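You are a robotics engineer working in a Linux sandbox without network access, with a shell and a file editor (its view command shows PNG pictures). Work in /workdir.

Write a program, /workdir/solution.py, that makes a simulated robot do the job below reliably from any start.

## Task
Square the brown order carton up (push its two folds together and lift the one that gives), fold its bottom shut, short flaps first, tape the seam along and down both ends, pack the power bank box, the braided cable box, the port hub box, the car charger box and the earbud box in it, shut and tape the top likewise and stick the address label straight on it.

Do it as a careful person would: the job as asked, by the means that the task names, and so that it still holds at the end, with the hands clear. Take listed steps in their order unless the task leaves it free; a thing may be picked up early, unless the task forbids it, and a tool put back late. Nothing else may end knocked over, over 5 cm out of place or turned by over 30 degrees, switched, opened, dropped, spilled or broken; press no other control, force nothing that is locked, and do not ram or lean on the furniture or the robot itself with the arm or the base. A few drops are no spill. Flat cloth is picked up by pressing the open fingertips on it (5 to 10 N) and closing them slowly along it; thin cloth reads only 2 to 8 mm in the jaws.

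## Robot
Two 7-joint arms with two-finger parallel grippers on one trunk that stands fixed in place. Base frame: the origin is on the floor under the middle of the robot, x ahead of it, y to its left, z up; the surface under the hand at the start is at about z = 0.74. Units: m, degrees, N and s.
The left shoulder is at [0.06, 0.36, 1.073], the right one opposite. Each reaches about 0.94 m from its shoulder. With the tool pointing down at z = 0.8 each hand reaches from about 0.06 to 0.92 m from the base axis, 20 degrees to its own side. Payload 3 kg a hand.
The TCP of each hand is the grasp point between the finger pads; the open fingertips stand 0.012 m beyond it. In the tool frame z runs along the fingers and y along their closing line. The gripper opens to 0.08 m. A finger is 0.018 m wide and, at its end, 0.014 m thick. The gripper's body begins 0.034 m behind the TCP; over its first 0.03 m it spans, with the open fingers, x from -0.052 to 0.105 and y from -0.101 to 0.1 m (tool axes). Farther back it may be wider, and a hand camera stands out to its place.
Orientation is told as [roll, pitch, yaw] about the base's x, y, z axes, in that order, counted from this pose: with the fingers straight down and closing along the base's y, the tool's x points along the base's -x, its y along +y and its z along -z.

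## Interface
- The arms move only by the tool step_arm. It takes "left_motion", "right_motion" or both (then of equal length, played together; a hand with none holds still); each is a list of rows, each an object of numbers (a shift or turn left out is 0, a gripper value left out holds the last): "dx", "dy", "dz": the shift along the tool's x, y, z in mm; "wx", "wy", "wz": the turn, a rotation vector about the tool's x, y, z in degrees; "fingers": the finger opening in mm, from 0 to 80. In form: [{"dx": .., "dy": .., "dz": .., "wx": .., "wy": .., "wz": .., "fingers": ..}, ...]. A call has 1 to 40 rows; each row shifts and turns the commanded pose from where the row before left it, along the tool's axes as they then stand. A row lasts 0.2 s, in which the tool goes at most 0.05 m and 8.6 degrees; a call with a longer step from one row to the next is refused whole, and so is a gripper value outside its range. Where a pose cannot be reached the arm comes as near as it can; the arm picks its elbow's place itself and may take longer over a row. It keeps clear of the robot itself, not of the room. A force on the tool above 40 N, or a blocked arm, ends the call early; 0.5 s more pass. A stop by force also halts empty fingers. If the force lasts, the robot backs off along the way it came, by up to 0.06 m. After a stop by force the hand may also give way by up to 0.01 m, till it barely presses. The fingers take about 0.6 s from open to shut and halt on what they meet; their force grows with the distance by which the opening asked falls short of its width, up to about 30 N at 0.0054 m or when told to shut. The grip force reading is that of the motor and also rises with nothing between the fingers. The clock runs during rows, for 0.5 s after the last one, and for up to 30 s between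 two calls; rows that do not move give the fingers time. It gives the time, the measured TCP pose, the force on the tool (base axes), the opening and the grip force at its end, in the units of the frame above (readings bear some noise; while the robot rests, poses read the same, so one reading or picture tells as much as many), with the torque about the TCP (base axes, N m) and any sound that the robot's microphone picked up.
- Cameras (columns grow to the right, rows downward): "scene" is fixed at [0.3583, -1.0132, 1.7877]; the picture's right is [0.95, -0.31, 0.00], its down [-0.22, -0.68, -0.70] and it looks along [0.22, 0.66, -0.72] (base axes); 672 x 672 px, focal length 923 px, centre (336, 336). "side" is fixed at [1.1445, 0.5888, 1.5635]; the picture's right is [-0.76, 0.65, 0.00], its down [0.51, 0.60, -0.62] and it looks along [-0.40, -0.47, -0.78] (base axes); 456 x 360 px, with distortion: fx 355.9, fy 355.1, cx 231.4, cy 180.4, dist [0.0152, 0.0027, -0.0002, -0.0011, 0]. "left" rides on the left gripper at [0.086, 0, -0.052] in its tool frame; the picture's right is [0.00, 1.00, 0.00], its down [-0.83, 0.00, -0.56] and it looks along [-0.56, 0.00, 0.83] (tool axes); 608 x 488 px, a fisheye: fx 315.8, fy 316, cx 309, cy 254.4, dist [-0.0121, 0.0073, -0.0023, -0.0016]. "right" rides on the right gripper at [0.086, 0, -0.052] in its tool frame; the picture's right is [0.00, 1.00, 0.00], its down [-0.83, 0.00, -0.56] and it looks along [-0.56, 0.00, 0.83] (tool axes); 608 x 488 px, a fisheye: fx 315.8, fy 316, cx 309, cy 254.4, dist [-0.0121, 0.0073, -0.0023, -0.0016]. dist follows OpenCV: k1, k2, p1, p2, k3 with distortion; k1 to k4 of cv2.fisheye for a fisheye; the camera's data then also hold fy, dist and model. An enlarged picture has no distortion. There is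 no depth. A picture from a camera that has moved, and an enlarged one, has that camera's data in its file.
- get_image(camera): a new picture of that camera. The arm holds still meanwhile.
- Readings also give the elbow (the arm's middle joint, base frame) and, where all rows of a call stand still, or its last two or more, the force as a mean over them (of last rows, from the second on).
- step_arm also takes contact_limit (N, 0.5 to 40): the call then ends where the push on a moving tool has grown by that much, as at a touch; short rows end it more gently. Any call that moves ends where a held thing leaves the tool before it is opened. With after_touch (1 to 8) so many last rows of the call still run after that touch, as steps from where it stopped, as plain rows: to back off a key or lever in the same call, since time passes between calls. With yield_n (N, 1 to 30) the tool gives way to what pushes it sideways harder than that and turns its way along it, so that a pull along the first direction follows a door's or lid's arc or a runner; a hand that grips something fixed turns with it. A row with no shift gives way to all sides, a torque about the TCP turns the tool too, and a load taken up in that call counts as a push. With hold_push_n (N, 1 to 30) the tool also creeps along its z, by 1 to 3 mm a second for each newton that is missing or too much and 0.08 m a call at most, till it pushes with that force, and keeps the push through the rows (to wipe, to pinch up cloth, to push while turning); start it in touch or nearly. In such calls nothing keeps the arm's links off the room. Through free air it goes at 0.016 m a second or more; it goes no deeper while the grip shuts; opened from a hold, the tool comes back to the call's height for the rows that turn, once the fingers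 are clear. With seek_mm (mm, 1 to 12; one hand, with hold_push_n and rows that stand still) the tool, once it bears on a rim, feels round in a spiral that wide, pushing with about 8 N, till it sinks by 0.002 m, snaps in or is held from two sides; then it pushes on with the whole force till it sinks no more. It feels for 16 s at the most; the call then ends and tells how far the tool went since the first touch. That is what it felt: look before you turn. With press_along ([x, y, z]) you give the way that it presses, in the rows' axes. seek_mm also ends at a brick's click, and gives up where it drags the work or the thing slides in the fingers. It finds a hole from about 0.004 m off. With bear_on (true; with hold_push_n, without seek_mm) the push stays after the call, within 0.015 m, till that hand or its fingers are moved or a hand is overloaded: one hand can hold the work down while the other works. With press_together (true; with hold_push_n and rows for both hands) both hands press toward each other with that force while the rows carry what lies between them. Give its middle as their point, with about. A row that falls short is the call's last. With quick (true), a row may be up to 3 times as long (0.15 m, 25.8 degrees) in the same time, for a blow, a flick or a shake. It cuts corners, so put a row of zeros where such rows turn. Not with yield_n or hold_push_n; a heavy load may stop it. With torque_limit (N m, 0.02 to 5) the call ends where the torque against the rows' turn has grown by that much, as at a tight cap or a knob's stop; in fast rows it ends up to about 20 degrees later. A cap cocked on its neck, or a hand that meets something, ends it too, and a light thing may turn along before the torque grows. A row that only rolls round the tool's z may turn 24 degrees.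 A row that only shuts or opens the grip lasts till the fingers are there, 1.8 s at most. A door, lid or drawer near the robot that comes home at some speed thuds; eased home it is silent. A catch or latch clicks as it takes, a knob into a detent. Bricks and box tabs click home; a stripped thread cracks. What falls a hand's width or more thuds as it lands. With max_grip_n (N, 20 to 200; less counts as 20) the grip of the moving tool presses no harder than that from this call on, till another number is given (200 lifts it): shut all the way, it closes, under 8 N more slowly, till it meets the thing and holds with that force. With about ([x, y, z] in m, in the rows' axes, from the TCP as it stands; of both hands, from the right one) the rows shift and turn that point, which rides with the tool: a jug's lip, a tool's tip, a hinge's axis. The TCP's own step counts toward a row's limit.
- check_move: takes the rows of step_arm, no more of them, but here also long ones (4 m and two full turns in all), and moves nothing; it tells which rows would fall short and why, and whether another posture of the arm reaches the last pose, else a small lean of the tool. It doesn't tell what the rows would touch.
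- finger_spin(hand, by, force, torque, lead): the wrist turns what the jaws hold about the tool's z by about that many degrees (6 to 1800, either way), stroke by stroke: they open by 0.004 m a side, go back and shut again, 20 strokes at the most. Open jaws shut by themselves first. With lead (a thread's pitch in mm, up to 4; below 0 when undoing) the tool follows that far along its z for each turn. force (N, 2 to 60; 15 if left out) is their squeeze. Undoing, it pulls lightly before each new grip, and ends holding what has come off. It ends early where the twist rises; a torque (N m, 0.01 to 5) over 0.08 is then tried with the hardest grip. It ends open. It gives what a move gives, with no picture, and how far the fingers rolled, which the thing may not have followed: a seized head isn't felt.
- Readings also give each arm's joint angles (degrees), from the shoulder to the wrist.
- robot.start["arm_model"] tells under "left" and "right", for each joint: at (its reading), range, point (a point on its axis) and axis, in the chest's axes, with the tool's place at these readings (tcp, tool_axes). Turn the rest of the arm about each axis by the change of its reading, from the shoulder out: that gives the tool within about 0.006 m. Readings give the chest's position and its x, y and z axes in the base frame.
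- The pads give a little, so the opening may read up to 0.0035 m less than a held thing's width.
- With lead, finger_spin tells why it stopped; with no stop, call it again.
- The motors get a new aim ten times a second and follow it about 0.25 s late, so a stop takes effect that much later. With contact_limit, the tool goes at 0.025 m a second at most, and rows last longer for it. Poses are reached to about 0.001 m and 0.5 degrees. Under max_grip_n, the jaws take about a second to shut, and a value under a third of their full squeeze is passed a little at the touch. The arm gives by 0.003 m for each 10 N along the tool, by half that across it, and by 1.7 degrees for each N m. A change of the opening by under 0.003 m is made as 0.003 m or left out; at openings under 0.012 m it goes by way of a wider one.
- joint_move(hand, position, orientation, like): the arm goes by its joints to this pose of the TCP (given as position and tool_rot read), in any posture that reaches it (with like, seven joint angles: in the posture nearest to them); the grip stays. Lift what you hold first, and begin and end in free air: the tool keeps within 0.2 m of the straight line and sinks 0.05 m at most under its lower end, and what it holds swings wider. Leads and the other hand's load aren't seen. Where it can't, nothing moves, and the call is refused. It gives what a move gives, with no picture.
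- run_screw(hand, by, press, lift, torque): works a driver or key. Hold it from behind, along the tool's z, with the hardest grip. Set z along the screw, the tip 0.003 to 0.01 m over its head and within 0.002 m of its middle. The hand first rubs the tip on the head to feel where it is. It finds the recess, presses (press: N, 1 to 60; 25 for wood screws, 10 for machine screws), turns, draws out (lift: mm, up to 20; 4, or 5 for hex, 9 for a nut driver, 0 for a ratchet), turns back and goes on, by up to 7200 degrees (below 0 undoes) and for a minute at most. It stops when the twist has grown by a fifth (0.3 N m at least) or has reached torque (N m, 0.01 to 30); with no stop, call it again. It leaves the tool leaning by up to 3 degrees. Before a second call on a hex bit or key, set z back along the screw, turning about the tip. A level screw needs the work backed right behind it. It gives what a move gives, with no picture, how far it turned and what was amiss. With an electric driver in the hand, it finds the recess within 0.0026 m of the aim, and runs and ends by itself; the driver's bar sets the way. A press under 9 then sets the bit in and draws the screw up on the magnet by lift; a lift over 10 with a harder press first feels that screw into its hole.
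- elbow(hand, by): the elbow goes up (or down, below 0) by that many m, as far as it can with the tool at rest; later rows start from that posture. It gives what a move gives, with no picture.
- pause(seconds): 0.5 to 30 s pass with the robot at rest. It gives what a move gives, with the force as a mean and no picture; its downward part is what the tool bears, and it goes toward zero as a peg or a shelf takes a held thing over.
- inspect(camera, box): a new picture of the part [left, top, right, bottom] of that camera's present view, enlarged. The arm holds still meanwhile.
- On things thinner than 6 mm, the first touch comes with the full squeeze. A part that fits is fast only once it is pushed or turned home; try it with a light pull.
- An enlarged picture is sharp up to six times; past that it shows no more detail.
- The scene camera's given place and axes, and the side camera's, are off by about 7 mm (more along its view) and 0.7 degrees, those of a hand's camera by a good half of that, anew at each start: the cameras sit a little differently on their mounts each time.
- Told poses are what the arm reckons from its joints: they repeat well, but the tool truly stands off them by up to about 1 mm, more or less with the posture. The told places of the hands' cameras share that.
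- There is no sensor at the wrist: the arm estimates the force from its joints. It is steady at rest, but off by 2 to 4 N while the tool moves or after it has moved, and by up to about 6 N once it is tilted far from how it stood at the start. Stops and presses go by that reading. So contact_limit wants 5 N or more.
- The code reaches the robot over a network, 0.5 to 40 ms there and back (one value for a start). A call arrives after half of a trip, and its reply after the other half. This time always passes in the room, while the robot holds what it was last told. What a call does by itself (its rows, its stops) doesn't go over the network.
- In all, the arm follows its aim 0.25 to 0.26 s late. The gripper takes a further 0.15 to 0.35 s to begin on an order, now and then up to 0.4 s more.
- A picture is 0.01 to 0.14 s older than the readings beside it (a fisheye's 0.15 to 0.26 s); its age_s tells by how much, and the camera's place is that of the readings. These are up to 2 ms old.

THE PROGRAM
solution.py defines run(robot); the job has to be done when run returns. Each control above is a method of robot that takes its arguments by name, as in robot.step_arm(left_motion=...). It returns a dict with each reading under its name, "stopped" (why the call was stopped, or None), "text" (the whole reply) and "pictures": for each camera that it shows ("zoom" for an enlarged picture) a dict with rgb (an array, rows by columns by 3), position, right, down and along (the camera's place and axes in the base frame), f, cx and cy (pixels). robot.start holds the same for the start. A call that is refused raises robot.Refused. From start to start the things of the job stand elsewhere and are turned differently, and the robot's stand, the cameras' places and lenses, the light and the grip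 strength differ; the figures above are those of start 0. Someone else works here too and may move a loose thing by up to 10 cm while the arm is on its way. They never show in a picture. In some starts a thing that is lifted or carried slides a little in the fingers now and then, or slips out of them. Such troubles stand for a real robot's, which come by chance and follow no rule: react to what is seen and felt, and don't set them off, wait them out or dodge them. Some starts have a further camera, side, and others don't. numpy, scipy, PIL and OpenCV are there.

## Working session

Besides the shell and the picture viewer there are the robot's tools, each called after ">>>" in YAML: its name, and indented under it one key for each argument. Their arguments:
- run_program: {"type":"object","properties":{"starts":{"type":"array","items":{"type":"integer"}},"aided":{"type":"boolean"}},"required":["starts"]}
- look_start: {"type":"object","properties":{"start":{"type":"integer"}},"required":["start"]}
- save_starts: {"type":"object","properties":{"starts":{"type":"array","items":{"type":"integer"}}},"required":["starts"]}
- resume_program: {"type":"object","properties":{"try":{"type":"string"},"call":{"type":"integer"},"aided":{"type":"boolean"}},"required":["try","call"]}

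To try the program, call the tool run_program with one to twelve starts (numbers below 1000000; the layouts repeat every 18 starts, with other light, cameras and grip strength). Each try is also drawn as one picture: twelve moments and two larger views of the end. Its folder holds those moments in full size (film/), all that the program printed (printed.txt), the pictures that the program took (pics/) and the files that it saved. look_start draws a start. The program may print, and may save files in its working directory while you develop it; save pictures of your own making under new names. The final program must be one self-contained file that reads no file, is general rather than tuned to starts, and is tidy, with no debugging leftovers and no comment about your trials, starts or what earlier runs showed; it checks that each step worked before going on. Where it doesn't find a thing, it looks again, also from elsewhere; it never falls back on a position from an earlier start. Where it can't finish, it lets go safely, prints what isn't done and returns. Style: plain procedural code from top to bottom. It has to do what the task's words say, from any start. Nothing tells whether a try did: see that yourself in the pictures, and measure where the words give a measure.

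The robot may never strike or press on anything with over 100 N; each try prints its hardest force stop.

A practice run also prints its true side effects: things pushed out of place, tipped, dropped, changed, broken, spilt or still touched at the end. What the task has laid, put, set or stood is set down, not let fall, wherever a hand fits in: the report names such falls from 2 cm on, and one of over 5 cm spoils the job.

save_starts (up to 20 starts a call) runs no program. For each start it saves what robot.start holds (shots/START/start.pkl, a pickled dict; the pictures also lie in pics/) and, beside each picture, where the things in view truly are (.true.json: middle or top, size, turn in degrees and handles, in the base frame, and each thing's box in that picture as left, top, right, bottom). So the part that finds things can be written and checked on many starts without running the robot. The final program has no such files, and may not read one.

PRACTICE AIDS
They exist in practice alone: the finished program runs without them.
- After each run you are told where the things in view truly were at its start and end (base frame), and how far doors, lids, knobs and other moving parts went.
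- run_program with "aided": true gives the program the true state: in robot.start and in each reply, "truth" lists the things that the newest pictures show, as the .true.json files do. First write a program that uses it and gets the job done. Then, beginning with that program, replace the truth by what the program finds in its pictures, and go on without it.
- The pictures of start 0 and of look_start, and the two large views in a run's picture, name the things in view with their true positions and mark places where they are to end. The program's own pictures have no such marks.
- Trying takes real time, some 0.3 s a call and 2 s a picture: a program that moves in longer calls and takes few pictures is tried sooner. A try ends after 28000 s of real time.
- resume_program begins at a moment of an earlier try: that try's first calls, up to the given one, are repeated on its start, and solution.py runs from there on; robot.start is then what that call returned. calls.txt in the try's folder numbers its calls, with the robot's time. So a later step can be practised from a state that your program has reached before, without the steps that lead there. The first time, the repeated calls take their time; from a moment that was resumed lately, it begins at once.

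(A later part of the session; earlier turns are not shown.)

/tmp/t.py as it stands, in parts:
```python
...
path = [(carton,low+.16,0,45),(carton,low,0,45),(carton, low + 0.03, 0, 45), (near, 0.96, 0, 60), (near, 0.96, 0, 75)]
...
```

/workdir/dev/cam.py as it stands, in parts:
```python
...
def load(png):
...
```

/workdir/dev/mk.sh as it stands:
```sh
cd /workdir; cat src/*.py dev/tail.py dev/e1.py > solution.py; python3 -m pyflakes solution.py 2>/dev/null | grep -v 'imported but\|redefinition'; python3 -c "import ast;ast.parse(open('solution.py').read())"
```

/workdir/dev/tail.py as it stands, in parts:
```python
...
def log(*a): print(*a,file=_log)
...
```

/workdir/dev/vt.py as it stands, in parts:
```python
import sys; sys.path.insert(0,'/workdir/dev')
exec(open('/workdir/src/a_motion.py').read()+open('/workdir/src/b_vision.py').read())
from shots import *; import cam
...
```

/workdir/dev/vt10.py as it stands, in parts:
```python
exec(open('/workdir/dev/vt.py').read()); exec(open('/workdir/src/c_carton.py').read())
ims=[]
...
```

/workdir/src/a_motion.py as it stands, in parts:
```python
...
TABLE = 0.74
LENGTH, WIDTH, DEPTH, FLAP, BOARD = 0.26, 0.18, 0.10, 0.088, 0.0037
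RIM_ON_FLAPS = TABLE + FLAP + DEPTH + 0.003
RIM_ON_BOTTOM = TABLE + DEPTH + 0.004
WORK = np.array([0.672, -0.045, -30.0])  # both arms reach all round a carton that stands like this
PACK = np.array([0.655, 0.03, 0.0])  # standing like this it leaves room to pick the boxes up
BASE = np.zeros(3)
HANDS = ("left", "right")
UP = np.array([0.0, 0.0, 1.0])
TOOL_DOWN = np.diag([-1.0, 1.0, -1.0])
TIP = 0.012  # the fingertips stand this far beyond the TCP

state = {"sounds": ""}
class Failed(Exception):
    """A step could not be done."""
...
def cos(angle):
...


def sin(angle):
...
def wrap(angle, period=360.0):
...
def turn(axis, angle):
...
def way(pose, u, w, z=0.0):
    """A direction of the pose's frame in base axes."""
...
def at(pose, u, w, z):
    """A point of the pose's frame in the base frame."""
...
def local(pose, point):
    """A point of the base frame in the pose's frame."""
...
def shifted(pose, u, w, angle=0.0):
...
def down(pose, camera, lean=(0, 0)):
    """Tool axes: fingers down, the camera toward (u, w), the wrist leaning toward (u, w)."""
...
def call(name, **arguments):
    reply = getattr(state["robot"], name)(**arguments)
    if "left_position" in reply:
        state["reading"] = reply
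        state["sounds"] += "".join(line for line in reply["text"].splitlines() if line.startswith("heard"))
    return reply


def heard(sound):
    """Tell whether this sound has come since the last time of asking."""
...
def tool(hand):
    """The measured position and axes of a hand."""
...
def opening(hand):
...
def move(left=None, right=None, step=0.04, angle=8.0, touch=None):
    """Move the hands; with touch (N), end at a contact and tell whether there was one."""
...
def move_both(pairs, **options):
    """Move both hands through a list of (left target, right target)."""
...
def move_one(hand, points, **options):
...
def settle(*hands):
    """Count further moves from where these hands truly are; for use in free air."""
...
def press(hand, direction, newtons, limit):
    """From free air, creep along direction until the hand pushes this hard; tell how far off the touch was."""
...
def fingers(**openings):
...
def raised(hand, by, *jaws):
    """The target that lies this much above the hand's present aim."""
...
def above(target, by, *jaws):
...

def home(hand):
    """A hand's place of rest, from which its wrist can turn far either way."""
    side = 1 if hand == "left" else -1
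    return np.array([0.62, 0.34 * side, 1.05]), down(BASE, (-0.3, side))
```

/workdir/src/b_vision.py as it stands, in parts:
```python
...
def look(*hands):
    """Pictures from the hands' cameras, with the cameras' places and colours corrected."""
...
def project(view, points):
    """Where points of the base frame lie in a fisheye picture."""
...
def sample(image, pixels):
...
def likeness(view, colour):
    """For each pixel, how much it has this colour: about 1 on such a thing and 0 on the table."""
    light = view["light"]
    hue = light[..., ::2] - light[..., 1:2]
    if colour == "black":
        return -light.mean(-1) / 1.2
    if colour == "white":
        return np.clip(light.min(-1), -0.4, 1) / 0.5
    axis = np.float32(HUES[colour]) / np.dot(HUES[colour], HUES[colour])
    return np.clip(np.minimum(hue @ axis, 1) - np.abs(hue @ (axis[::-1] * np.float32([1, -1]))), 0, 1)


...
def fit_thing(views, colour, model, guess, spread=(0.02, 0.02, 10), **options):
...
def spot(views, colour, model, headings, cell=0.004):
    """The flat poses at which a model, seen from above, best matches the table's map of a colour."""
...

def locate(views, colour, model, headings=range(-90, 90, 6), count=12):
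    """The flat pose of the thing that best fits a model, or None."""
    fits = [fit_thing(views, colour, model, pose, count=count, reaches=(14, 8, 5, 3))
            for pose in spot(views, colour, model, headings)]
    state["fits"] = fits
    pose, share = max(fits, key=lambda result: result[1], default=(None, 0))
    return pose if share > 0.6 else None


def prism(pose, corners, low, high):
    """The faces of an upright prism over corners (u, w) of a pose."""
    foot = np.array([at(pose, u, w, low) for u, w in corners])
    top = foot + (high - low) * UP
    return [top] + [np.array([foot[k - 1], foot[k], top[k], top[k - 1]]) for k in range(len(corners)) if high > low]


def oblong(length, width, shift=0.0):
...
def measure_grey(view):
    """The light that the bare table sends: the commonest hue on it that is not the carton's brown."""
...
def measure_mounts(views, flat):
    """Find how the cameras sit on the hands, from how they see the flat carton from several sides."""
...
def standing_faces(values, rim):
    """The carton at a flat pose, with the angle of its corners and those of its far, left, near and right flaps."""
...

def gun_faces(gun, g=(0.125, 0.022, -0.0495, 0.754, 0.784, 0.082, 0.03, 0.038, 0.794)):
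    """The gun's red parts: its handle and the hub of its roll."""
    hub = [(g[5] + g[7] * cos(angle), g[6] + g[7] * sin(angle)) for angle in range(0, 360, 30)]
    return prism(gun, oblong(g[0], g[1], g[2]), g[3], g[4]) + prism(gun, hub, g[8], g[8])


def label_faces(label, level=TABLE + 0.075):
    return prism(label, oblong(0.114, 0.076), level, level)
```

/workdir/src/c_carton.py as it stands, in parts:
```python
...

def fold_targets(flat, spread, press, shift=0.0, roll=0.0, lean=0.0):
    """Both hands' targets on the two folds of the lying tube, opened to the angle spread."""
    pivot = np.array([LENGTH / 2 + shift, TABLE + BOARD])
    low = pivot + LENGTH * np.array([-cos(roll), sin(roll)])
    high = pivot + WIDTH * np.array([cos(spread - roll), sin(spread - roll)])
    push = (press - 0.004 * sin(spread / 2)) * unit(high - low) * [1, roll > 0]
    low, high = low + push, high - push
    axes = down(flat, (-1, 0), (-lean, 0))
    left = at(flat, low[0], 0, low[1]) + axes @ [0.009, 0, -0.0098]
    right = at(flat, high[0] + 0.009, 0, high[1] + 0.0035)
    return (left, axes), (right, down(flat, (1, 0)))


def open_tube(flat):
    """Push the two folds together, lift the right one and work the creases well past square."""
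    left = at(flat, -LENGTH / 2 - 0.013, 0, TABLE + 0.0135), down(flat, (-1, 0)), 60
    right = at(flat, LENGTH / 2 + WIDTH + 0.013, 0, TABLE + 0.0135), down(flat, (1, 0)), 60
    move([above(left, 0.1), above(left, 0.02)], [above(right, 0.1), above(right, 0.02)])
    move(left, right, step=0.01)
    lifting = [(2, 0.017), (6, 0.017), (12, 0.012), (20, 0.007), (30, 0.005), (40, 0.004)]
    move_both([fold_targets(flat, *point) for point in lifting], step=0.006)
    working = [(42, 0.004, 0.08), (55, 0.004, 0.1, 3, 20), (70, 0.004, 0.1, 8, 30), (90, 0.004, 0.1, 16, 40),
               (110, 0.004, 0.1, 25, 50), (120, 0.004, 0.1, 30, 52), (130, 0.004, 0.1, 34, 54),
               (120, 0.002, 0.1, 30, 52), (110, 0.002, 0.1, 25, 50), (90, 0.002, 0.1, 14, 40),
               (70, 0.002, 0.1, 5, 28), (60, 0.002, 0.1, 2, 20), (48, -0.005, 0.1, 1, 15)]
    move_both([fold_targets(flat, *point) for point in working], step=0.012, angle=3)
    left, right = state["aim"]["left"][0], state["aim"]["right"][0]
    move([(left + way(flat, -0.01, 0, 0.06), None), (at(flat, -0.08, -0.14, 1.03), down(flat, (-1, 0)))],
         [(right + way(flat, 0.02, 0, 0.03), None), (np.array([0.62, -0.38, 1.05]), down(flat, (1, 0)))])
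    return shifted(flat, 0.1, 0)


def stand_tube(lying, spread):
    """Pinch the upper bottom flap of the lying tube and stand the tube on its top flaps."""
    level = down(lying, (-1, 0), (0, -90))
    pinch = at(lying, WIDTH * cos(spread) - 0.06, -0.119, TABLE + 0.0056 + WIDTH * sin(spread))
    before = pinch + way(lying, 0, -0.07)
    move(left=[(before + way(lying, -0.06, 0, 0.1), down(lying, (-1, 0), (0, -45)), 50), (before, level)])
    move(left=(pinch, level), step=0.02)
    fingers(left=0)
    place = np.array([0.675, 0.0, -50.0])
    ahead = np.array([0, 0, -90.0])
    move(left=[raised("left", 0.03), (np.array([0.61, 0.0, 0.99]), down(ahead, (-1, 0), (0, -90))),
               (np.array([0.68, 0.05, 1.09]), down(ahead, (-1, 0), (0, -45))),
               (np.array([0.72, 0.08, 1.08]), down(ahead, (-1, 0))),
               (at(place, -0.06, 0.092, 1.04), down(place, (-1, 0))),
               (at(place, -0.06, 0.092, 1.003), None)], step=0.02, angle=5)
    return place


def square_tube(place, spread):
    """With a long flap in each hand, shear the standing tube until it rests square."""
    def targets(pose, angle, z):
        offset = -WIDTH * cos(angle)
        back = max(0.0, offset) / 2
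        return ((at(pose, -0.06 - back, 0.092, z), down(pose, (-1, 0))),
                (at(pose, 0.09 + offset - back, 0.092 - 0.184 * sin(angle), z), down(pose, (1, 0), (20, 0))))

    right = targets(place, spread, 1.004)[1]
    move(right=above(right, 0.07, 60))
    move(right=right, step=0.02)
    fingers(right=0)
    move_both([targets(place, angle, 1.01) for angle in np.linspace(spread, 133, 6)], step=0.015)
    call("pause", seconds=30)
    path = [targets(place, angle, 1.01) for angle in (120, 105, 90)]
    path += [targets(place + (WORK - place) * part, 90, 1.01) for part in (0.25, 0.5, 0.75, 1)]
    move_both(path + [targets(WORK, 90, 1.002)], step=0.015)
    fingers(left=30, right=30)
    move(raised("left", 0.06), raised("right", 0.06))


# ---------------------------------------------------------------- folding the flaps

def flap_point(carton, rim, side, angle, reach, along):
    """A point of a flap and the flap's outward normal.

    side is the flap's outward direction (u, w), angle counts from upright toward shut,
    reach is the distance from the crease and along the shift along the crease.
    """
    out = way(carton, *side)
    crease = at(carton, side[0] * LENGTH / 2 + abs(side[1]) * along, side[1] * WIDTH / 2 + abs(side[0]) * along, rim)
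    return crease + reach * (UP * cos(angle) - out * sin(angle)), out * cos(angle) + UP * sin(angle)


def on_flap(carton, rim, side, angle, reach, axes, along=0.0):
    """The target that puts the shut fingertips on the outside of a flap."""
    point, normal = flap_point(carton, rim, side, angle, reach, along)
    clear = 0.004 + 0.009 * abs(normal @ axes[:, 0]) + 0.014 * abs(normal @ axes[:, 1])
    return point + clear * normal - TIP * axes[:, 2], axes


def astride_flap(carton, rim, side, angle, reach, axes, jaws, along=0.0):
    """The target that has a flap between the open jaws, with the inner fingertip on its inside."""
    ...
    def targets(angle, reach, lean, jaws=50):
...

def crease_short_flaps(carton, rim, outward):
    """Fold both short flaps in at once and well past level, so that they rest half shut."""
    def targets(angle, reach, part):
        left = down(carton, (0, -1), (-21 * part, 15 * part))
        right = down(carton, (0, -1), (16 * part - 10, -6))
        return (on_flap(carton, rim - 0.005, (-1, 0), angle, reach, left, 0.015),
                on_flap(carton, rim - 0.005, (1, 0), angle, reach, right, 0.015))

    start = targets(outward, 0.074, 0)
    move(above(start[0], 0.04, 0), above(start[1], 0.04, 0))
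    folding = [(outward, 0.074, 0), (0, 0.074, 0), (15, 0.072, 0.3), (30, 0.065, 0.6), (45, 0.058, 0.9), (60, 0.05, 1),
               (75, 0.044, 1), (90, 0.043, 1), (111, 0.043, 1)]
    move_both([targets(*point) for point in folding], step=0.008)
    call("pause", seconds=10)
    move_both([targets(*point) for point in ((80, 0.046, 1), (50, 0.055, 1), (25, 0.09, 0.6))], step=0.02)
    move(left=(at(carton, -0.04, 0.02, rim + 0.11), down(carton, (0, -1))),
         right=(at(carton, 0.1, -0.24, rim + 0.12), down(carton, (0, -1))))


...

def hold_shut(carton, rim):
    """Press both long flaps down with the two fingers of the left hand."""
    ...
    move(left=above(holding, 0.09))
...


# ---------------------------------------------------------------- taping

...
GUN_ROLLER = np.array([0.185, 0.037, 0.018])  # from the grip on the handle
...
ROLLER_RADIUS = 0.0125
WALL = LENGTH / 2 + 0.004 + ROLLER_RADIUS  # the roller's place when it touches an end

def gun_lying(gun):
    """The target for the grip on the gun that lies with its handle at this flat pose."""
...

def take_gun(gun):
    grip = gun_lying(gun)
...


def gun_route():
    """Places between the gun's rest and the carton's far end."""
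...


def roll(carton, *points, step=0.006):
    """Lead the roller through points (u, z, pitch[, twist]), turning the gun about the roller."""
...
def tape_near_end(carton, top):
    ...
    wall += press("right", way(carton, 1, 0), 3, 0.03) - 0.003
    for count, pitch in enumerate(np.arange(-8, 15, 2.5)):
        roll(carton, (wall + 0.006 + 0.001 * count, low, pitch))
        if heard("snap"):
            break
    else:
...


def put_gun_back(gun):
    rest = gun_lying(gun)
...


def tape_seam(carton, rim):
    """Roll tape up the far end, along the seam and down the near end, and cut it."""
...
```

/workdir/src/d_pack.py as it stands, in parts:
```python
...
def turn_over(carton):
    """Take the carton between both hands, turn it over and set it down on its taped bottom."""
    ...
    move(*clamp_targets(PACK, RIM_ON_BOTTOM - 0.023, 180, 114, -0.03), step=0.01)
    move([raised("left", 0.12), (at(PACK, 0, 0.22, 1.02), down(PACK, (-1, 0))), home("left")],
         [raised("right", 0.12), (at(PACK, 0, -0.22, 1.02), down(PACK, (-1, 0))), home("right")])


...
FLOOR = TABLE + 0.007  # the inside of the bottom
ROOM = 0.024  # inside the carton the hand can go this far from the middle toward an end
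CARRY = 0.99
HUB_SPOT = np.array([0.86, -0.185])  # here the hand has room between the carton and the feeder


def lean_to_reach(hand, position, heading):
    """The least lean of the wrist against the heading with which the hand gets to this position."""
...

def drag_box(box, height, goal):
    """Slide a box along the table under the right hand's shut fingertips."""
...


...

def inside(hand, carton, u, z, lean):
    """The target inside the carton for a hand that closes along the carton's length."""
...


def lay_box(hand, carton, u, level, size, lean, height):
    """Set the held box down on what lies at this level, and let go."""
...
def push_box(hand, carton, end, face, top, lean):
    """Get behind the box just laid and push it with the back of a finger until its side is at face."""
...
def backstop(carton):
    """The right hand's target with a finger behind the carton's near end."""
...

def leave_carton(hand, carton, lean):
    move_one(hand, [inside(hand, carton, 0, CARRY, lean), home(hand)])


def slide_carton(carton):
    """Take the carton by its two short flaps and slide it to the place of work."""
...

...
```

View /workdir/v/a.png

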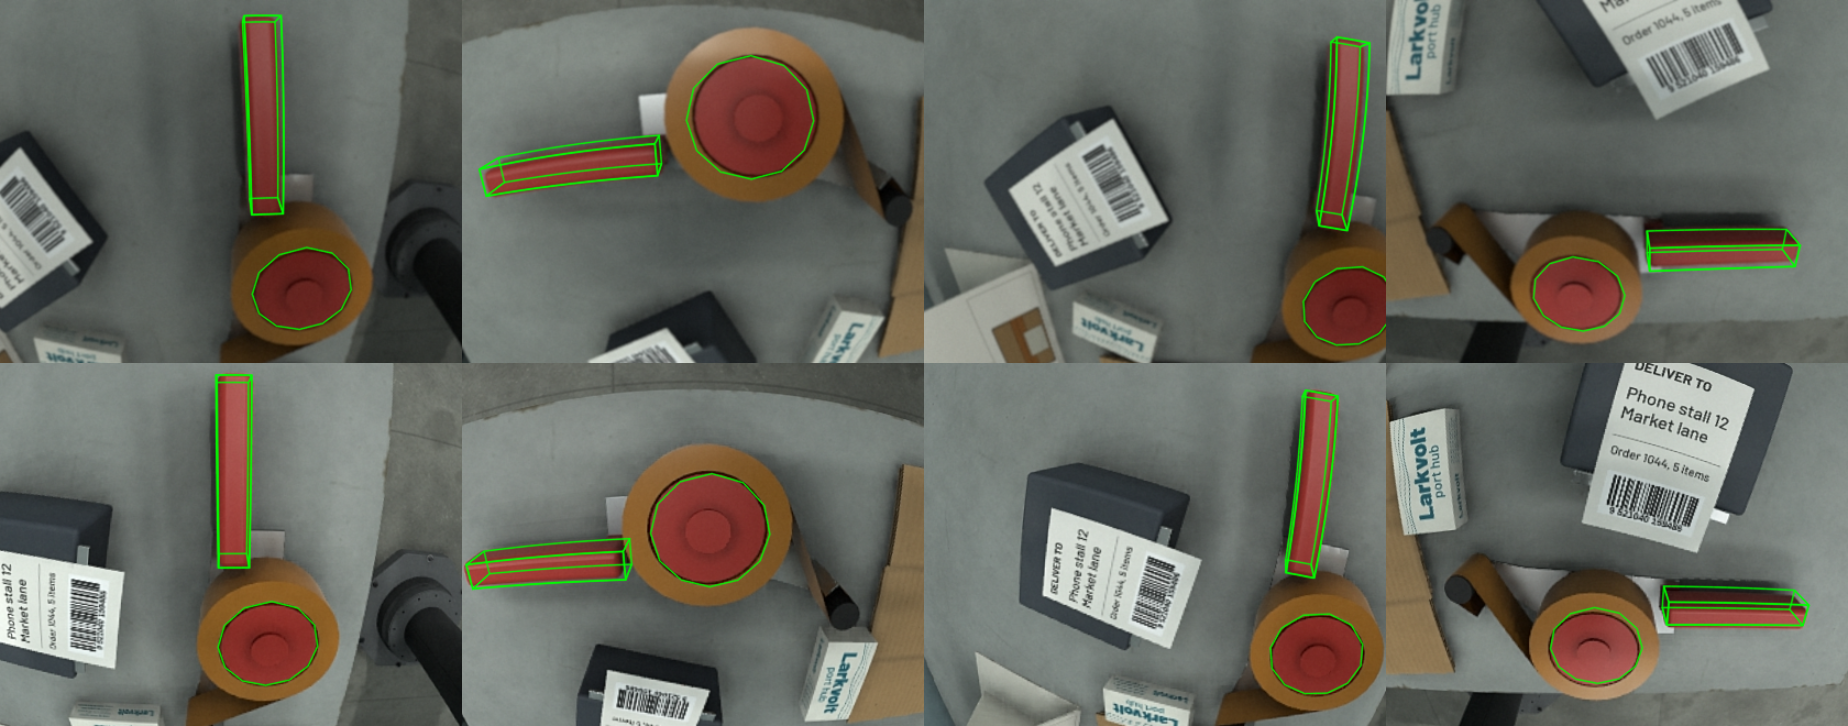

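```bash
cd /workdir && mkdir -p old && cp -r src old/src7 && python3 - <<'EOF'
# ---------------- a_motion
s=open('src/a_motion.py').read()
a=s.index('\n\n\ndef home(hand)')
s=s[:a].rstrip('\n')+'''


def side_of(hand):
    return 1 if hand == "left" else -1


def home(hand):
    """A hand's place of rest: its camera overlooks the work, and its wrist can turn far either way."""
    side = side_of(hand)
    return np.array([0.62, 0.28 * side, 1.16]), down(BASE, (-0.3, side), (0, 15 * side)), 80


def go_home(*hands):
    """Bring these hands to rest, and undo any twist that their arms have gathered."""
    hands = hands or HANDS
    move(**{hand: home(hand) for hand in hands})
    for hand in hands:
        if np.abs(state["reading"][hand + "_joint angles"][:4:2]).max() > 25:
            position, axes, _ = home(hand)
            orientation = Rotation.from_matrix(axes @ TOOL_DOWN).as_euler("xyz", degrees=True)
            call("joint_move", hand=hand, position=position.tolist(), orientation=orientation.tolist(), like=POSTURE)
            settle(hand)


def back_off(*hands):
    """After a mishap, open these hands and take them up and away."""
    hands = hands or HANDS
    settle(*hands)
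    fingers(**{hand: min(80, opening(hand) * 1000 + 14) for hand in hands})
    for hand in hands:
        position = state["aim"][hand][0]
        nearer = np.array([min(position[0], 0.76), position[1], max(position[2], 1.06)])
        move_one(hand, [raised(hand, 0.04), (nearer, None)], step=0.02)
    go_home(*hands)
'''
s=s.replace('TIP = 0.012','POSTURE = [0, 0, 0, 106, 15, 73, -74]  # of either arm at its place of rest\nTIP = 0.012')
open('src/a_motion.py','w').write(s)

# ---------------- b_vision
s=open('src/b_vision.py').read()
s=s.replace('''    if colour == "black":
        return -light.mean(-1) / 1.2
''','')
a=s.index('def locate('); b=s.index('def prism(')
s=s[:a]+'''def locate(views, colour, model, headings=range(-90, 90, 6)):
    """The flat pose of the thing that best fits a model, or None."""
    fits = [fit_thing(views, colour, model, pose, count=8, reaches=(14, 8, 5, 3))
            for pose in spot(views, colour, model, headings)]
    state["fits"] = fits
    pose, share = max(fits, key=lambda result: result[1], default=(None, 0))
    return pose if share > (0.86 if colour == "white" else 0.62) else None


def search(hand, name, *thing):
    """Look for a thing (colour, model[, headings]) from one place after another over this hand's side."""
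    side = side_of(hand)
    for x, y, z in ((0.72, 0.36, 1.08), (0.78, 0.24, 1.1), (0.66, 0.48, 1.06), (0.6, 0.24, 1.12)):
        move_one(hand, (np.array([x, y * side, z]), down(BASE, (0, side), (-15, 0)), 80))
        pose = locate(look(hand), *thing)
        if pose is not None:
            return pose
    raise Failed("the %s was not found" % name)


def close_in(hand, pose, hover, name, *thing):
    """Hover over a thing and look again, until it lies where the hand expects it; give its flat pose."""
    for _ in range(4):
        move_one(hand, hover(pose))
        seen = locate(look(hand), *thing)
        if seen is not None and np.linalg.norm(seen[:2] - pose[:2]) < 0.015:
            return seen
        pose = search(hand, name, *thing) if seen is None else seen
    raise Failed("the %s did not stay in its place" % name)


'''+s[b:]
a=s.index('def gun_faces'); b=s.index('def label_faces')
s=s[:a]+'''def gun_faces(gun):
    """The gun's red parts: its handle and the hub of its roll."""
    hub = [(0.0784 + 0.0375 * cos(angle), 0.0257 + 0.0375 * sin(angle)) for angle in range(0, 360, 30)]
    handle = prism(gun, oblong(0.1285, 0.021, -0.044), TABLE + 0.014, TABLE + 0.044)
    return handle + prism(gun, hub, TABLE + 0.0547, TABLE + 0.0547)


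'''+s[b:]
s=s.replace('def label_faces(label, level=TABLE + 0.075):','def label_faces(label, level=FEEDER_TOP):')
s=s.rstrip('\n')+'''


def see_carton(rim, *flap_angles, hands=HANDS):
    """Look at the standing carton and note its flat pose; give the angles of its corners and of its flaps.

    Each of flap_angles is a guess at how the far, left, near and right flaps may stand.
    """
    def best(views, shifts):
        guesses = [[*shifted(state["carton"], *shift), 90, *flaps] for shift in shifts for flaps in flap_angles]
        spread = [0.02, 0.02, 8, 3, 10, 10, 10, 10]
        fits = [fit_thing(views, "brown", lambda values: standing_faces(values, rim), guess, spread) for guess in guesses]
        state["fits"] = fits
        return max(fits, key=lambda result: result[1])

    go_home(*hands)
    views = look(*hands)
    values, share = best(views, [(0, 0)])
    if share < 0.6:
        move(**{hand: (state["aim"][hand][0] + [0.05, 0.04 * side_of(hand), 0.02], None) for hand in hands})
        views += look(*hands)
        values, share = best(views, [(u, w) for u in (-0.07, 0, 0.07) for w in (-0.07, 0, 0.07)])
    if share < 0.45:
        raise Failed("the carton does not stand as it should")
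    state["carton"] = values[:3]
    return values[3], values[4:]
'''
open('src/b_vision.py','w').write(s)
s=open('src/a_motion.py').read()
s=s.replace('WORK = np','FEEDER_TOP = TABLE + 0.075\nWORK = np',1)
open('src/a_motion.py','w').write(s)

# ---------------- split c_carton
s=open('src/c_carton.py').read()
a=s.index('# ---------------------------------------------------------------- taping')
open('src/d_tape.py','w').write('\n\n'+s[a:])
open('src/c_carton.py','w').write('\n\n'+s[:a].strip('\n')+'\n')
import os; os.rename('src/d_pack.py','src/e_pack.py')
EOF
python3 - <<'EOF'
import os; os.chdir('/workdir')
s=open('src/c_carton.py').read()
a=s.index('def fold_targets')
s=s[:a]+'''def find_lying(spread):
    """Look for the tube that lies on a long wall, opened to about this angle; give its flat pose and angle."""
    go_home()
    views = []
    for shift in ([0, 0, 0], [0.06, -0.06, -0.04], [-0.04, 0.06, 0.02]):
        move(*[(home(hand)[0] + np.multiply(shift, [1, side_of(hand), 1]), None) for hand in HANDS])
        views += look(*HANDS)
        fits = [fit_thing(views, "brown", lying_faces, [*pose, angle], (0.02, 0.02, 10, 6))
                for pose in spot(views, "brown", flat_faces, range(-135, -44, 5))[:2] for angle in spread]
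        state["fits"] = fits
        values, share = max(fits, key=lambda result: result[1], default=(None, 0))
        if share > 0.5:
            return values[:3], values[3]
    raise Failed("the carton was not found")


def tune_cameras():
    """Measure the cameras' colours on the table, and their places on the hands by the flat carton."""
    state.update(grey=dict.fromkeys(HANDS, np.zeros(3)), mount=dict.fromkeys(HANDS, np.zeros(6)))
    go_home()
    state["grey"] = {view["hand"]: measure_grey(view) for view in look(*HANDS)}
    for _ in range(3):
        flat, _ = find_lying([2])
        middle, views = at(flat, WIDTH / 2, 0, 1.04), []
        for x, y, camera in ((0, 0.16, (-1, 0)), (-0.11, 0.17, (0, 1)), (0.09, 0.16, (0, 1)), (0, 0.16, (1, 0.2))):
            move(*[(middle + [x, y * side, 0], down(BASE, (camera[0], camera[1] * side))) for side in (1, -1)])
            views += look(*HANDS)
        mounts, share = measure_mounts(views, flat)
        if share > 0.8:
            state["mount"] = mounts
            return
    raise Failed("the cameras' pictures of the carton do not agree")


def drag(hand, touch, shift, newtons):
    """Press the fingertips on a thing at the target touch and slide it along the table."""
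    move_one(hand, [above(touch, 0.07), above(touch, 0.008)])
    press(hand, -UP, newtons, 0.025)
    move_one(hand, (state["aim"][hand][0] + shift, None), step=0.008)
    move_one(hand, raised(hand, 0.07), step=0.02)


def clear_of_gun(flat, gun):
    """Slide the flat carton away from the gun's roller if the hand has no room between them."""
    gap = local(flat, at(gun, GUN_ROLLER[0], -GUN_ROLLER[1], 0))[0] - ROLLER_RADIUS - LENGTH / 2 - WIDTH
    if gap > 0.036:
        return flat
    touch = at(flat, 0.2, 0, TABLE + 0.013 + TIP), down(flat, (1, 0)), 80
    drag("right", touch, way(flat, gap - 0.044, 0), 9)
    return find_lying([2])[0]


'''+s[a:]
a=s.index('def open_tube'); b=s.index('    lifting = [')
s=s[:a]+'''def beside_folds(flat, out, z):
    """Both hands' targets with the fingertips at this height, this far outside the two folds."""
    return ((at(flat, -LENGTH / 2 - out, 0, TABLE + z + TIP), down(flat, (-1, 0)), 60),
            (at(flat, LENGTH / 2 + WIDTH + out, 0, TABLE + z + TIP), down(flat, (1, 0)), 60))


def open_tube(flat):
    """Push the two folds together, lift the right one and work the creases well past square."""
    move(*beside_folds(flat, -0.03, 0.14))
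    seen, share = fit_thing(look(*HANDS), "brown", flat_faces, flat)
    if share < 0.6 or np.linalg.norm(seen[:2] - flat[:2]) > 0.012:
        raise Failed("the carton has moved")
    flat = seen
    move(*beside_folds(flat, -0.012, 0.05))
    settle()
    move_both([beside_folds(flat, -0.012, 0.02), beside_folds(flat, 0.017, 0.02)], step=0.008)
    if move(*beside_folds(flat, 0.014, 0.005), step=0.005, touch=12):
        raise Failed("there is no room beside the folds")
    move(*beside_folds(flat, 0.013, 0.0015), step=0.005)
'''+s[b:]
a=s.index('    move([(left + way(flat, -0.01'); b=s.index('def stand_tube')
s=s[:a]+'''    move([(left + way(flat, -0.01, 0, 0.06), None), (at(flat, -0.08, 0, 1.0), down(flat, (-1, 0)))],
         [(right + way(flat, 0.02, 0, 0.03), None), (at(flat, 0.36, 0, 1.05), None)])


def grip(hand, width, what):
    """Shut the fingers and make sure that they hold something of this width."""
    fingers(**{hand: 0})
    if not max(width - 0.005, 0.001) < opening(hand) < width + 0.003:
        raise Failed("the fingers missed " + what)


'''+s[b:]
s=s.replace('''    move(left=[(before + way(lying, -0.06, 0, 0.1), down(lying, (-1, 0), (0, -45)), 50), (before, level)])
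    move(left=(pinch, level), step=0.02)
    fingers(left=0)
    place = np.array([0.675, 0.0, -50.0])
''','''    move(left=[(at(lying, -0.18, -0.14, 1.03), down(lying, (-1, 0)), 50),
               (before + way(lying, -0.06, 0, 0.1), down(lying, (-1, 0), (0, -45))), (before, level)])
    move(left=(pinch, level), step=0.02)
    grip("left", BOARD, "the flap")
    place = np.array([0.675, 0.0, -50.0])
''')
s=s.replace('''    fingers(right=0)
    move_both([targets(place, angle, 1.01)''','''    grip("right", BOARD, "the flap")
    move_both([targets(place, angle, 1.01)''')
s=s.replace('''    move(raised("left", 0.06), raised("right", 0.06))

''','''    move(raised("left", 0.06), raised("right", 0.06))
    state["carton"] = WORK


def square_up():
    tune_cameras()
    go_home("left")
    gun = search("right", *GUN)
    for _ in range(4):
        pose, spread = find_lying([2, 45])
        if spread > 30:
            break
        try:
            open_tube(clear_of_gun(pose, gun))
        except Failed:
            back_off()
    else:
        raise Failed("the carton did not open")
    square_tube(stand_tube(pose, spread), 71)
    corner, _ = see_carton(RIM_ON_FLAPS, UPRIGHT)
    if abs(corner - 90) > 8:
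        raise Failed("the carton did not stay square")

''',1)
s=s.replace('''folding the flaps

''','''folding the flaps

# How the far, left, near and right flaps rest after each step, counted from upright toward shut.
UPRIGHT, SPLAYED, OPEN = (0, 0, 0, 0), (0, -38, 0, -38), (-15, -38, -40, -38)
CREASED, FOLDED, SHUT = (60, -38, 60, -38), (90, 52, 90, 52), (90, 90, 90, 90)


''',1)
s=s.replace("def crease_short_flaps(carton, rim, outward):","def crease_short_flaps(carton, rim):").replace("    start = targets(outward, 0.074, 0)\n","    outward = -10 if rim == RIM_ON_FLAPS else -28\n    start = targets(outward, 0.074, 0)\n")
a=s.index('def hold_shut')
s=s[:a]+'''def bend_flaps(step, rim, before, after):
    """Do a step until the flaps are seen to rest as they should after it."""
    for _ in range(3):
        try:
            step(state["carton"], rim)
        except Failed:
            back_off()
        _, flaps = see_carton(rim, after, before)
        changed = np.not_equal(before, after)
        if np.abs(flaps - after)[changed].max() < 22:
            return
    raise Failed("the flaps did not stay as they were bent")


'''+s[a:]
open('src/c_carton.py','w').write(s)

s=open('src/d_tape.py').read()
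s=s.replace("WALL = LENGTH","GUN = \"tape gun\", \"red\", gun_faces, range(30, 151, 6)\nLABEL = \"address label\", \"white\", label_faces, range(-66, 67, 6)\nWALL = LENGTH",1)
a=s.index('def take_gun'); b=s.index('def gun_route')
s=s[:a]+'''def take_gun():
    """Find the gun and lift it by its handle; give the target at which to let it go again."""
    label = search("right", *LABEL)
    gun = close_in("right", search("right", *GUN), lambda pose: above(gun_lying(pose), 0.14, 80), *GUN)
    position, axes = gun_lying(gun)
    # Where the hand's body would touch the label, it tips toward the robot until the gun is off the table.
    crowded = np.linalg.norm(at(gun, -0.009, -0.09, 0)[:2] - label[:2]) < 0.095
    tipped = turn(way(gun, 1, 0), -9 * crowded) @ axes
    move(right=(position + 0.04 * UP, tipped, 45))
    settle("right")
    if move(right=(position, tipped), step=0.005, touch=8):
        raise Failed("the hand met something over the gun's handle")
    fingers(right=0)
    move(right=(position + 0.012 * UP, axes), step=0.004)
    grip("right", 0.022, "the gun's handle")
    state["roller"] = GUN_ROLLER.copy()
    move(right=raised("right", 0.19), step=0.03)
    return position + (0.01 if crowded else 0.001) * UP, axes


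'''+s[b:]
a=s.index('def put_gun_back'); b=s.index('def tape_seam')
s=s[:a]+'''def put_gun_back(rest):
    move(right=above(rest, 0.2), step=0.03, angle=6)
    move(right=above(rest, 0.035), step=0.03)
    settle("right")
    move(right=rest, step=0.005, touch=8)
    fingers(right=45)
    move(right=raised("right", 0.15))


'''+s[b:]
s=s.replace('''    for count, pitch in enumerate(np.arange(-8''','''    heard("snap")
    for count, pitch in enumerate(np.arange(-8''')
s=s.rstrip('\n')+'''


def shut_and_tape(rim, before):
    """Fold the short flaps in, the long ones over them, and tape the seam."""
    bend_flaps(crease_short_flaps, rim, before, CREASED)
    bend_flaps(fold_long_flaps, rim, CREASED, FOLDED)
    hold_shut(state["carton"], rim)
    rest = take_gun()
    state["dev"]("gun")
    tape_seam(state["carton"], rim)
    put_gun_back(rest)
    _, flaps = see_carton(rim, SHUT, FOLDED)
    if flaps.min() < 75:
        raise Failed("the tape does not hold the flaps down")


def shut_bottom():
    bend_flaps(splay_long_flaps, RIM_ON_FLAPS, UPRIGHT, SPLAYED)
    shut_and_tape(RIM_ON_FLAPS, SPLAYED)
'''
open('src/d_tape.py','w').write(s)

s=open('src/e_pack.py').read()
s=s.replace('''    move([raised("left", 0.12), (at(PACK, 0, 0.22, 1.02), down(PACK, (-1, 0))), home("left")],
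         [raised("right", 0.12), (at(PACK, 0, -0.22, 1.02), down(PACK, (-1, 0))), home("right")])
''','''    move([raised("left", 0.12), (at(PACK, 0, 0.22, 1.02), down(PACK, (-1, 0)))],
         [raised("right", 0.12), (at(PACK, 0, -0.22, 1.02), down(PACK, (-1, 0)))])
    state["carton"] = PACK


def stand_open():
    """Stand the carton on its bottom and bend its top flaps out of the hands' way."""
    turn_over(state["carton"])
    see_carton(RIM_ON_BOTTOM, UPRIGHT)
    bend_flaps(splay_long_flaps, RIM_ON_BOTTOM, UPRIGHT, SPLAYED)
    bend_flaps(splay_near_flap, RIM_ON_BOTTOM, SPLAYED, OPEN)
''')
s=s.replace('''HUB_SPOT = np.array([0.86, -0.185])  # here the hand has room between the carton and the feeder
''','''# Each box's name, colour and size, the hand on its side, its place along the carton, the level that it is
# laid on, and how far from the middle it is then pushed. The first three lie side by side across the bottom.
BOXES = [("power bank box", "yellow", (0.135, 0.058, 0.036), "left", -ROOM, 0, -0.071),
         ("braided cable box", "green", (0.14, 0.05, 0.026), "left", ROOM, 0, 0.078),
         ("port hub box", "white", (0.1, 0.052, 0.028), "right", ROOM, 0, 0.027),
         ("car charger box", "red", (0.088, 0.045, 0.036), "left", -0.018, -0.002, 0),
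         ("earbud box", "blue", (0.075, 0.056, 0.038), "left", -0.013, 0.034, 0)]
''')
a=s.index('def drag_box'); b=s.index('def inside(')
s=s[:a]+'''def box_faces(colour, size):
    """The model of a box. Of the white one only the top shows against the table."""
    top = TABLE + size[2]
    return lambda box: prism(box, oblong(*size[:2]), top if colour == "white" else TABLE, top)


def roomy_spot(hand, box):
    """The nearest place at which the hand's body clears the carton and the label feeder."""
    if hand == "right":
        return np.clip(box[:2], [0.86, -0.195], [0.9, -0.16])
    return np.clip(box[:2], [0.56, state["carton"][1] + 0.22], [0.9, 0.55])


def drag_box(hand, box, height, goal):
    """Slide a box along the table under the shut fingertips."""
    top = at(box, 0, 0, TABLE + height)
    lean = 15 if max(box[0], goal[0]) < 0.86 else 25
    axes = down(BASE, (0, side_of(hand)), (-lean, 0))
    touch = top - TIP * axes[:, 2] + 0.014 * sin(lean) * UP + [0.014, 0, 0.002], axes, 0
    move_one(hand, (np.array([min(box[0], 0.76), box[1], CARRY]), axes, 0))
    drag(hand, touch, [*(goal - box[:2]), 0], 6)


def box_grip(hand, box, size):
    """The target for a grip across a box's width, and the lean of the wrist in it."""
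    heading = wrap(box[2] - 30 * side_of(hand), 180) + 30 * side_of(hand)
    lean = lean_to_reach(hand, at(box, 0, 0, TABLE + 0.11), heading)
    height = max(0.018, size[2] - 0.011)
    return (at(box, 0, 0, TABLE + height), down((0, 0, heading), (1, 0), (-lean, 0))), lean, height


def take_box(hand, name, colour, size):
    """Find a box, grip it and lift it; tell the lean of the wrist and the height of the grip."""
    def hover(pose):
        position, axes = box_grip(hand, pose, size)[0]
        return position - 0.12 * axes[:, 2], axes, 80

    thing = name, colour, box_faces(colour, size)
    box = search(hand, *thing)
    for _ in range(2):
        if np.linalg.norm(roomy_spot(hand, box) - box[:2]) > 0.012:
            drag_box(hand, box, size[2], roomy_spot(hand, box))
            box = search(hand, *thing)
    box = close_in(hand, box, hover, *thing)
    target, lean, height = box_grip(hand, box, size)
    move_one(hand, above(target, 0.05, size[1] * 1000 + 18))
    settle(hand)
    if move_one(hand, target, step=0.005, touch=8):
        raise Failed("the fingers landed on something")
    grip(hand, size[1], "the " + name)
    clear = np.array([min(box[0], 0.78), box[1] + side_of(hand) * 0.05, 0.92])
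    move_one(hand, [raised(hand, 0.06), (clear, None), (clear + 0.07 * UP, None)], step=0.025)
    return lean, height


'''+s[b:]
s=s.replace('''    side = 1 if hand == "left" else -1
''','''    side = side_of(hand)
''')
s=s.replace('''    move_one(hand, inside(hand, carton, u, z + 0.01, lean), step=0.005, touch=8) or \\
        move_one(hand, inside(hand, carton, u, z - 0.008, lean), step=0.002, touch=6)
    log('   gap',tool(hand)[0][2]-z)
''','''    if not move_one(hand, inside(hand, carton, u, z + 0.01, lean), step=0.005, touch=8):
        move_one(hand, inside(hand, carton, u, z - 0.008, lean), step=0.002, touch=6)
    state["dev"]("gap", tool(hand)[0][2] - z)
''')
a=s.index('def leave_carton'); b=s.index('def slide_carton')
s=s[:a]+'''def put_box_in(hand, size, u, level, face, lean, height):
    carton = state["carton"]
    lay_box(hand, carton, u, FLOOR + level, size, lean, height)
    if face < 0:
        stop = backstop(carton)
        aside = stop[0] + way(carton, -0.02, -0.08, 0.04), *stop[1:]
        move(right=[above(aside, 0.08), aside])
        move(right=stop, step=0.02)
        push_box(hand, carton, -1, -face, FLOOR + size[2], lean)
        move(right=[aside, above(aside, 0.08)])
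    elif face > 0:
        push_box(hand, carton, 1, face, FLOOR + size[2], lean)
    move_one(hand, inside(hand, carton, 0, CARRY, lean))


def in_carton(hand, colour):
    """Look into the carton and tell whether a box of this colour lies there."""
    carton = state["carton"]
    move_one(hand, (at(carton, 0, -0.02 * side_of(hand), 1.03), down(carton, (0, side_of(hand))), 80))
    view, = look(hand)
    floor = np.array([[at(carton, u, w, FLOOR + 0.035) for u in np.arange(-0.12, 0.121, 0.004)]
                      for w in np.arange(-0.08, 0.081, 0.004)])
    area = np.sum(sample(likeness(view, colour), project(view, floor)) > 0.55) * 0.004 ** 2
    state["dev"]("area", colour, area)
    return area > 0.0008


def pack_boxes():
    for name, colour, size, hand, u, level, face in BOXES:
        for _ in range(4):
            try:
                put_box_in(hand, size, u, level, face, *take_box(hand, name, colour, size))
            except Failed:
                back_off()
            packed = in_carton(hand, colour)
            see_carton(RIM_ON_BOTTOM, OPEN)
            if packed:
                break
        else:
            raise Failed("the %s is not in the carton" % name)


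'''+s[b:]
s=s.rstrip('\n')+'''
    state["carton"] = WORK


def shut_top():
    slide_carton(state["carton"])
    loose = (-8, -38, -13, -30)
    see_carton(RIM_ON_BOTTOM, loose)
    shut_and_tape(RIM_ON_BOTTOM, loose)
'''
open('src/e_pack.py','w').write(s)

open('src/f_label.py','w').write('''

# ---------------------------------------------------------------- the label

LID = RIM_ON_BOTTOM + 0.004


def at_label_end(label, level, u, z, jaws, lean):
    """The target with the lower fingertip this far along and above the near end of a label at this level."""
    axes = down(label, (0, -1), (-lean, 0))
    across = way(label, cos(lean), 0, sin(lean))
    return at(label, u - 0.057, 0, level + z) + 0.002 * axes[:, 2] + across * jaws / 2000, axes, jaws


def peel_label():
    """Get a finger under the label's free end, bend that end up, pinch it and peel the label off the feeder."""
    def end(pose, u, z, jaws=50):
        return at_label_end(pose, FEEDER_TOP, u, z, jaws, 30)

    label = close_in("right", search("right", *LABEL), lambda pose: above(end(pose, -0.016, 0), 0.13, 80), *LABEL)
    move(right=above(end(label, -0.016, 0), 0.03))
    settle("right")
    move(right=[end(label, -0.016, 0), end(label, -0.003, 0)], step=0.005)
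    bending = [(0, 0), (0.0005, 0.006), (0.002, 0.012), (0.005, 0.018), (0.009, 0.025), (0.015, 0.031)]
    move(right=[end(label, *point) for point in bending], step=0.003)
    move(right=[end(label, 0.018, 0.035, jaws) for jaws in (*range(45, 0, -5), 0, 0, 0)], step=0.003)
    move(right=[end(label, 0.025, 0.05, 0), end(label, 0.06, 0.13, 0)], step=0.005)
    move(right=raised("right", 0.07), step=0.02)


def lay_label(goal):
    """Let the label's hanging end touch the lid, roll the rest down after it and let go."""
    def end(u, z, jaws=0):
        return at_label_end(goal, LID, u, z, jaws, 40)

    move(right=end(0.05, 0.14), step=0.02)
    move(right=end(0.05, 0.105), step=0.005)
    move(right=[end(0.045, 0.09), end(0.03, 0.07), end(0.02, 0.05), end(0.014, 0.031)], step=0.003)
    move(right=[end(0.014, 0.031, jaws) for jaws in (*range(5, 30, 5), 30, 30, 30)], step=0.003)
    move(right=end(-0.01, 0.035, 30), step=0.003)
    move(right=end(-0.03, 0.09, 30), step=0.01)


def see_label(goal):
    """The flat pose of the label on the lid, or None."""
    move(right=(at(goal, 0, 0, 1.03), down(goal, (0, -1)), 80))
    views = look("right")
    label = locate(views, "white", lambda pose: label_faces(pose, LID), goal[2] + np.arange(-90, 90, 6))
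    return label if label is not None and np.linalg.norm(label[:2] - goal[:2]) < 0.08 else None


def press_label(label):
    """Dab the label down all over with the two fingertips."""
    axes, level = down(label, (0, -1)), LID + TIP
    move(right=(at(label, 0, 0, level + 0.01), axes, 0))
    level += 0.01 - press("right", -UP, 5, 0.025)
    for jaws in (0, 36, 72):
        for w in (0, -0.025, 0.025):
            spot_on = at(label, 0, w, level), axes, jaws
            move(right=[raised("right", 0.012), above(spot_on, 0.008), above(spot_on, 0.008), above(spot_on, 0.008),
                        above(spot_on, -0.003), above(spot_on, -0.003)], step=0.01)
    move(right=raised("right", 0.1))


def stick_label():
    goal = shifted(state["carton"], 0, 0.045)
    peel_label()
    state["dev"]("label")
    lay_label(goal)
    label = see_label(goal)
    if label is None:
        raise Failed("the label is not on the lid")
    press_label(label)
    label = see_label(goal)
    go_home()
    if label is None or abs(label[2] - goal[2]) > 8:
        raise Failed("the label does not sit straight")
''')

open('src/g_run.py','w').write('''

# ---------------------------------------------------------------- the job

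STEPS = [("squaring the carton up", square_up), ("shutting and taping its bottom", shut_bottom),
         ("turning it over", stand_open), ("packing the boxes", pack_boxes),
         ("shutting and taping its top", shut_top), ("sticking the label on", stick_label)]


def run(robot):
    state.update(robot=robot, reading=robot.start, aim={})
    settle()
    for count, (_, step) in enumerate(STEPS):
        try:
            step()
        except Failed as trouble:
            print("Not done: %s. The reason: %s." % (", ".join(name for name, _ in STEPS[count:]), trouble))
            back_off()
            return
    print("The carton is packed, taped and labelled.")
''')
s=open('src/a_motion.py').read()
s=s.replace('''    reply = getattr(state["robot"], name)(**arguments)
''','''    try:
        reply = getattr(state["robot"], name)(**arguments)
    except state["robot"].Refused as refusal:
        raise Failed("the robot refused a call (%s)" % refusal)
''')
open('src/a_motion.py','w').write(s)
EOF
ls src; nproc; free -g | head -2
```

```text
a_motion.py
b_vision.py
c_carton.py
d_tape.py
e_pack.py
f_label.py
g_run.py
2
               total        used        free      shared  buff/cache   available
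Mem:               3           0           3           0           0           3
```

```bash
cd /workdir && cp dev/tail.py old/tail7.py && cat > dev/tail.py <<'EOF'

# ================= dev
import os, sys, time, json, pickle
np.set_printoptions(precision=3,suppress=True,linewidth=200)
_log=open('log.txt','a',buffering=1)
def log(*a): print(*a,file=_log)
def note(*a): log('>',state.get('n'),*a)
def truth(): return state.setdefault('T',{})
def tp(t): return np.array([*t['centre'][:2],t['yaw']])
def ang():
    o={}
    for n,t in state.get('Tn',{}).items():
        if 'now' in t: o[n.split()[3][0]+n.split()[4][0].upper()]=round(t['now'])
    return ' '.join(f'{k}={v}' for k,v in sorted(o.items()) if v and k not in('bW','rW'))
_call=call
def call(name,**k):
    state['n']=state.get('n',0)+1
    r=_call(name,**k)
    if 'truth' in r:
        t=r['truth']; t=t.get('things',t) if isinstance(t,dict) else t
        if name=='get_image' and state.get('last')=='get_image': state['Tn'].update({x['name']:x for x in t})
        else: state['Tn']={x['name']:x for x in t}
        truth().update(state['Tn'])
    state['last']=name
    if 'left_position' in r and name not in('get_image','inspect'):
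        f=sys._getframe(1)
        while f.f_code.co_name in('move','_move','move_both','move_one','fingers','call'): f=f.f_back
        hs=[h for h in HANDS if h+'_motion' in k or k.get('hand')==h]
        s=f"#{state['n']} {f.f_code.co_name[:12]}:{f.f_lineno} t{r['t']:.0f} "
        for h in HANDS:
            F=r[h+'_ft_force']
            if h in hs or np.linalg.norm(F)>6:
                s+=f"{h[0].upper()}({F[0]:.0f},{F[1]:.0f},{F[2]:.0f})w{r[h+'_width']*1000:.1f} "
                if h in hs: s+=f"{np.round(r[h+'_position'],3)} q{[int(x) for x in r[h+'_joint angles']]} "
        ex=[l for l in r['text'].split('\n') if l and not l.startswith(('left_','right_','t:','chest')) and 'joints allow' not in l]
        log(s+ang(),*( ['!'+str(ex)[:300]] if ex else []))
    return r
def pic(c): return call('get_image',camera=c)['pictures'][c]
def zoomat(c,P,half=.1):
    sys.path.insert(0,'/workdir/dev'); import cam
    k=state.setdefault('cams',{}).get(c)
    if c in HANDS or k is None: k=pic(c)
    state['cams'][c]=k
    u,v=cam.project(k,P); d=k['f']*half/np.linalg.norm(np.array(P)-k['position']); H,W=k['rgb'].shape[:2]
    return call('inspect',camera=c,box=[int(max(0,u-d)),int(max(0,v-d)),int(min(W,u+d)),int(min(H,v+d))])
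_Finit=Failed.__init__
def _fi(self,*a): _Finit(self,*a); note('FAILED',*a)
Failed.__init__=_fi
def shares(): return [round(float(f[1]),2) for f in state['fits']]
def err(p,t,per=180):
    e=(np.array(p[:3])-t)*[1000,1000,1]; e[2]=wrap(e[2],per); return np.round(e,1)
def ck(tag=''):
    C=state.setdefault('ck',{}); C[state['n']]={k:state[k] for k in('mount','grey','carton','aim','roller') if k in state}; C[state['n']]['aim']=dict(state['aim']); C[state['n']]['tag']=tag
    pickle.dump(C,open('ck.pkl','wb'))
_see=see_carton
def see_carton(rim,*g,**k):
    r=_see(rim,*g,**k); Tn=state.get('Tn',{}); c=state['carton']; e=''; t=None
    if rim>.9 and 'brown order carton inside' in Tn: t=Tn['brown order carton inside']; t=np.array([*t['top'][:2],t['yaw']]); e=err(c,t)
    elif 'brown order carton' in Tn: t=tp(Tn['brown order carton']); t[2]=wrap(t[2]+15,180)-15; t=shifted(t,-.002,.091); e=err(c,t)
    note('see',c,'err',e,round(r[0]),r[1].round(),shares(),ang()); ck((rim,g,t,ang())); return r
_fl=find_lying
def find_lying(g):
    r=_fl(g); t=truth().get('brown order carton'); note('lying',r[0],round(r[1],1),'err',t and err(r[0],tp(t)),shares(),ang()); ck('lying'); return r
_mm=measure_mounts
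def measure_mounts(v,f):
    r=_mm(v,f); t=truth().get('brown order carton')
    note('mounts',round(r[1],2),*[np.r_[m[:3]*1000,np.degrees(m[3:])].round(1) for m in r[0].values()],t and err(state['fits'],tp(t))); return r
_loc=locate
def locate(views,colour,model,*h):
    p=_loc(views,colour,model,*h); n={'yellow':'power bank box','green':'braided cable box','blue':'earbud box','red':'car charger box','white':'port hub box'}[colour]
    if h: n='red tape gun' if colour=='red' else 'address label'
    t=truth().get(n); e=''
    if t and p is not None: t=tp(t); t=shifted(t,-.0442,-.0172) if 'gun' in n else t+[0,0,90] if 'label' in n else t; e=err(p,t)
    note(n.split()[-2 if 'box' in n else -1],p,'err',e,shares()); return p
def dev(what,*a):
    if what in('gun','label'): look('right'); note(what,'w',opening('right'),state['reading']['right_gripper_force'],truth().get('red tape gun' if what=='gun' else 'address label'))
    else: note(what,*[round(x,4) if isinstance(x,float) else x for x in a])
state['dev']=dev
_run=run
def resume(robot,run_,n):
    state.update(robot=robot,reading=robot.start,n=n); C=pickle.load(open(f'/workdir/runs/{run_}/ck.pkl','rb'))
    state.update(C[max(k for k in C if k<=n)]); state['aim']={}; settle()
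def run(robot):
    try: main(robot)
    except Failed: pic('scene')
    except Exception:
        import traceback; note(traceback.format_exc())
EOF
cat > dev/e1.py <<'EOF'
def main(robot):
    _run(robot); pic('scene')
EOF
cat > dev/n.sh <<'EOF'
# usage: n.sh RUNPREFIX [grep pattern]: notes of each run
for d in /workdir/runs/$1*; do echo "== $(basename $d)"; grep -E "${2:-^>}" $d/log.txt | cut -c1-${3:-220}; done
EOF
sh dev/mk.sh; wc -l solution.py; python3 -c "
import importlib.util,os
os.chdir('/tmp'); exec(open('/workdir/solution.py').read()); print('ok')"
```

```text
1380 solution.py
ok
```

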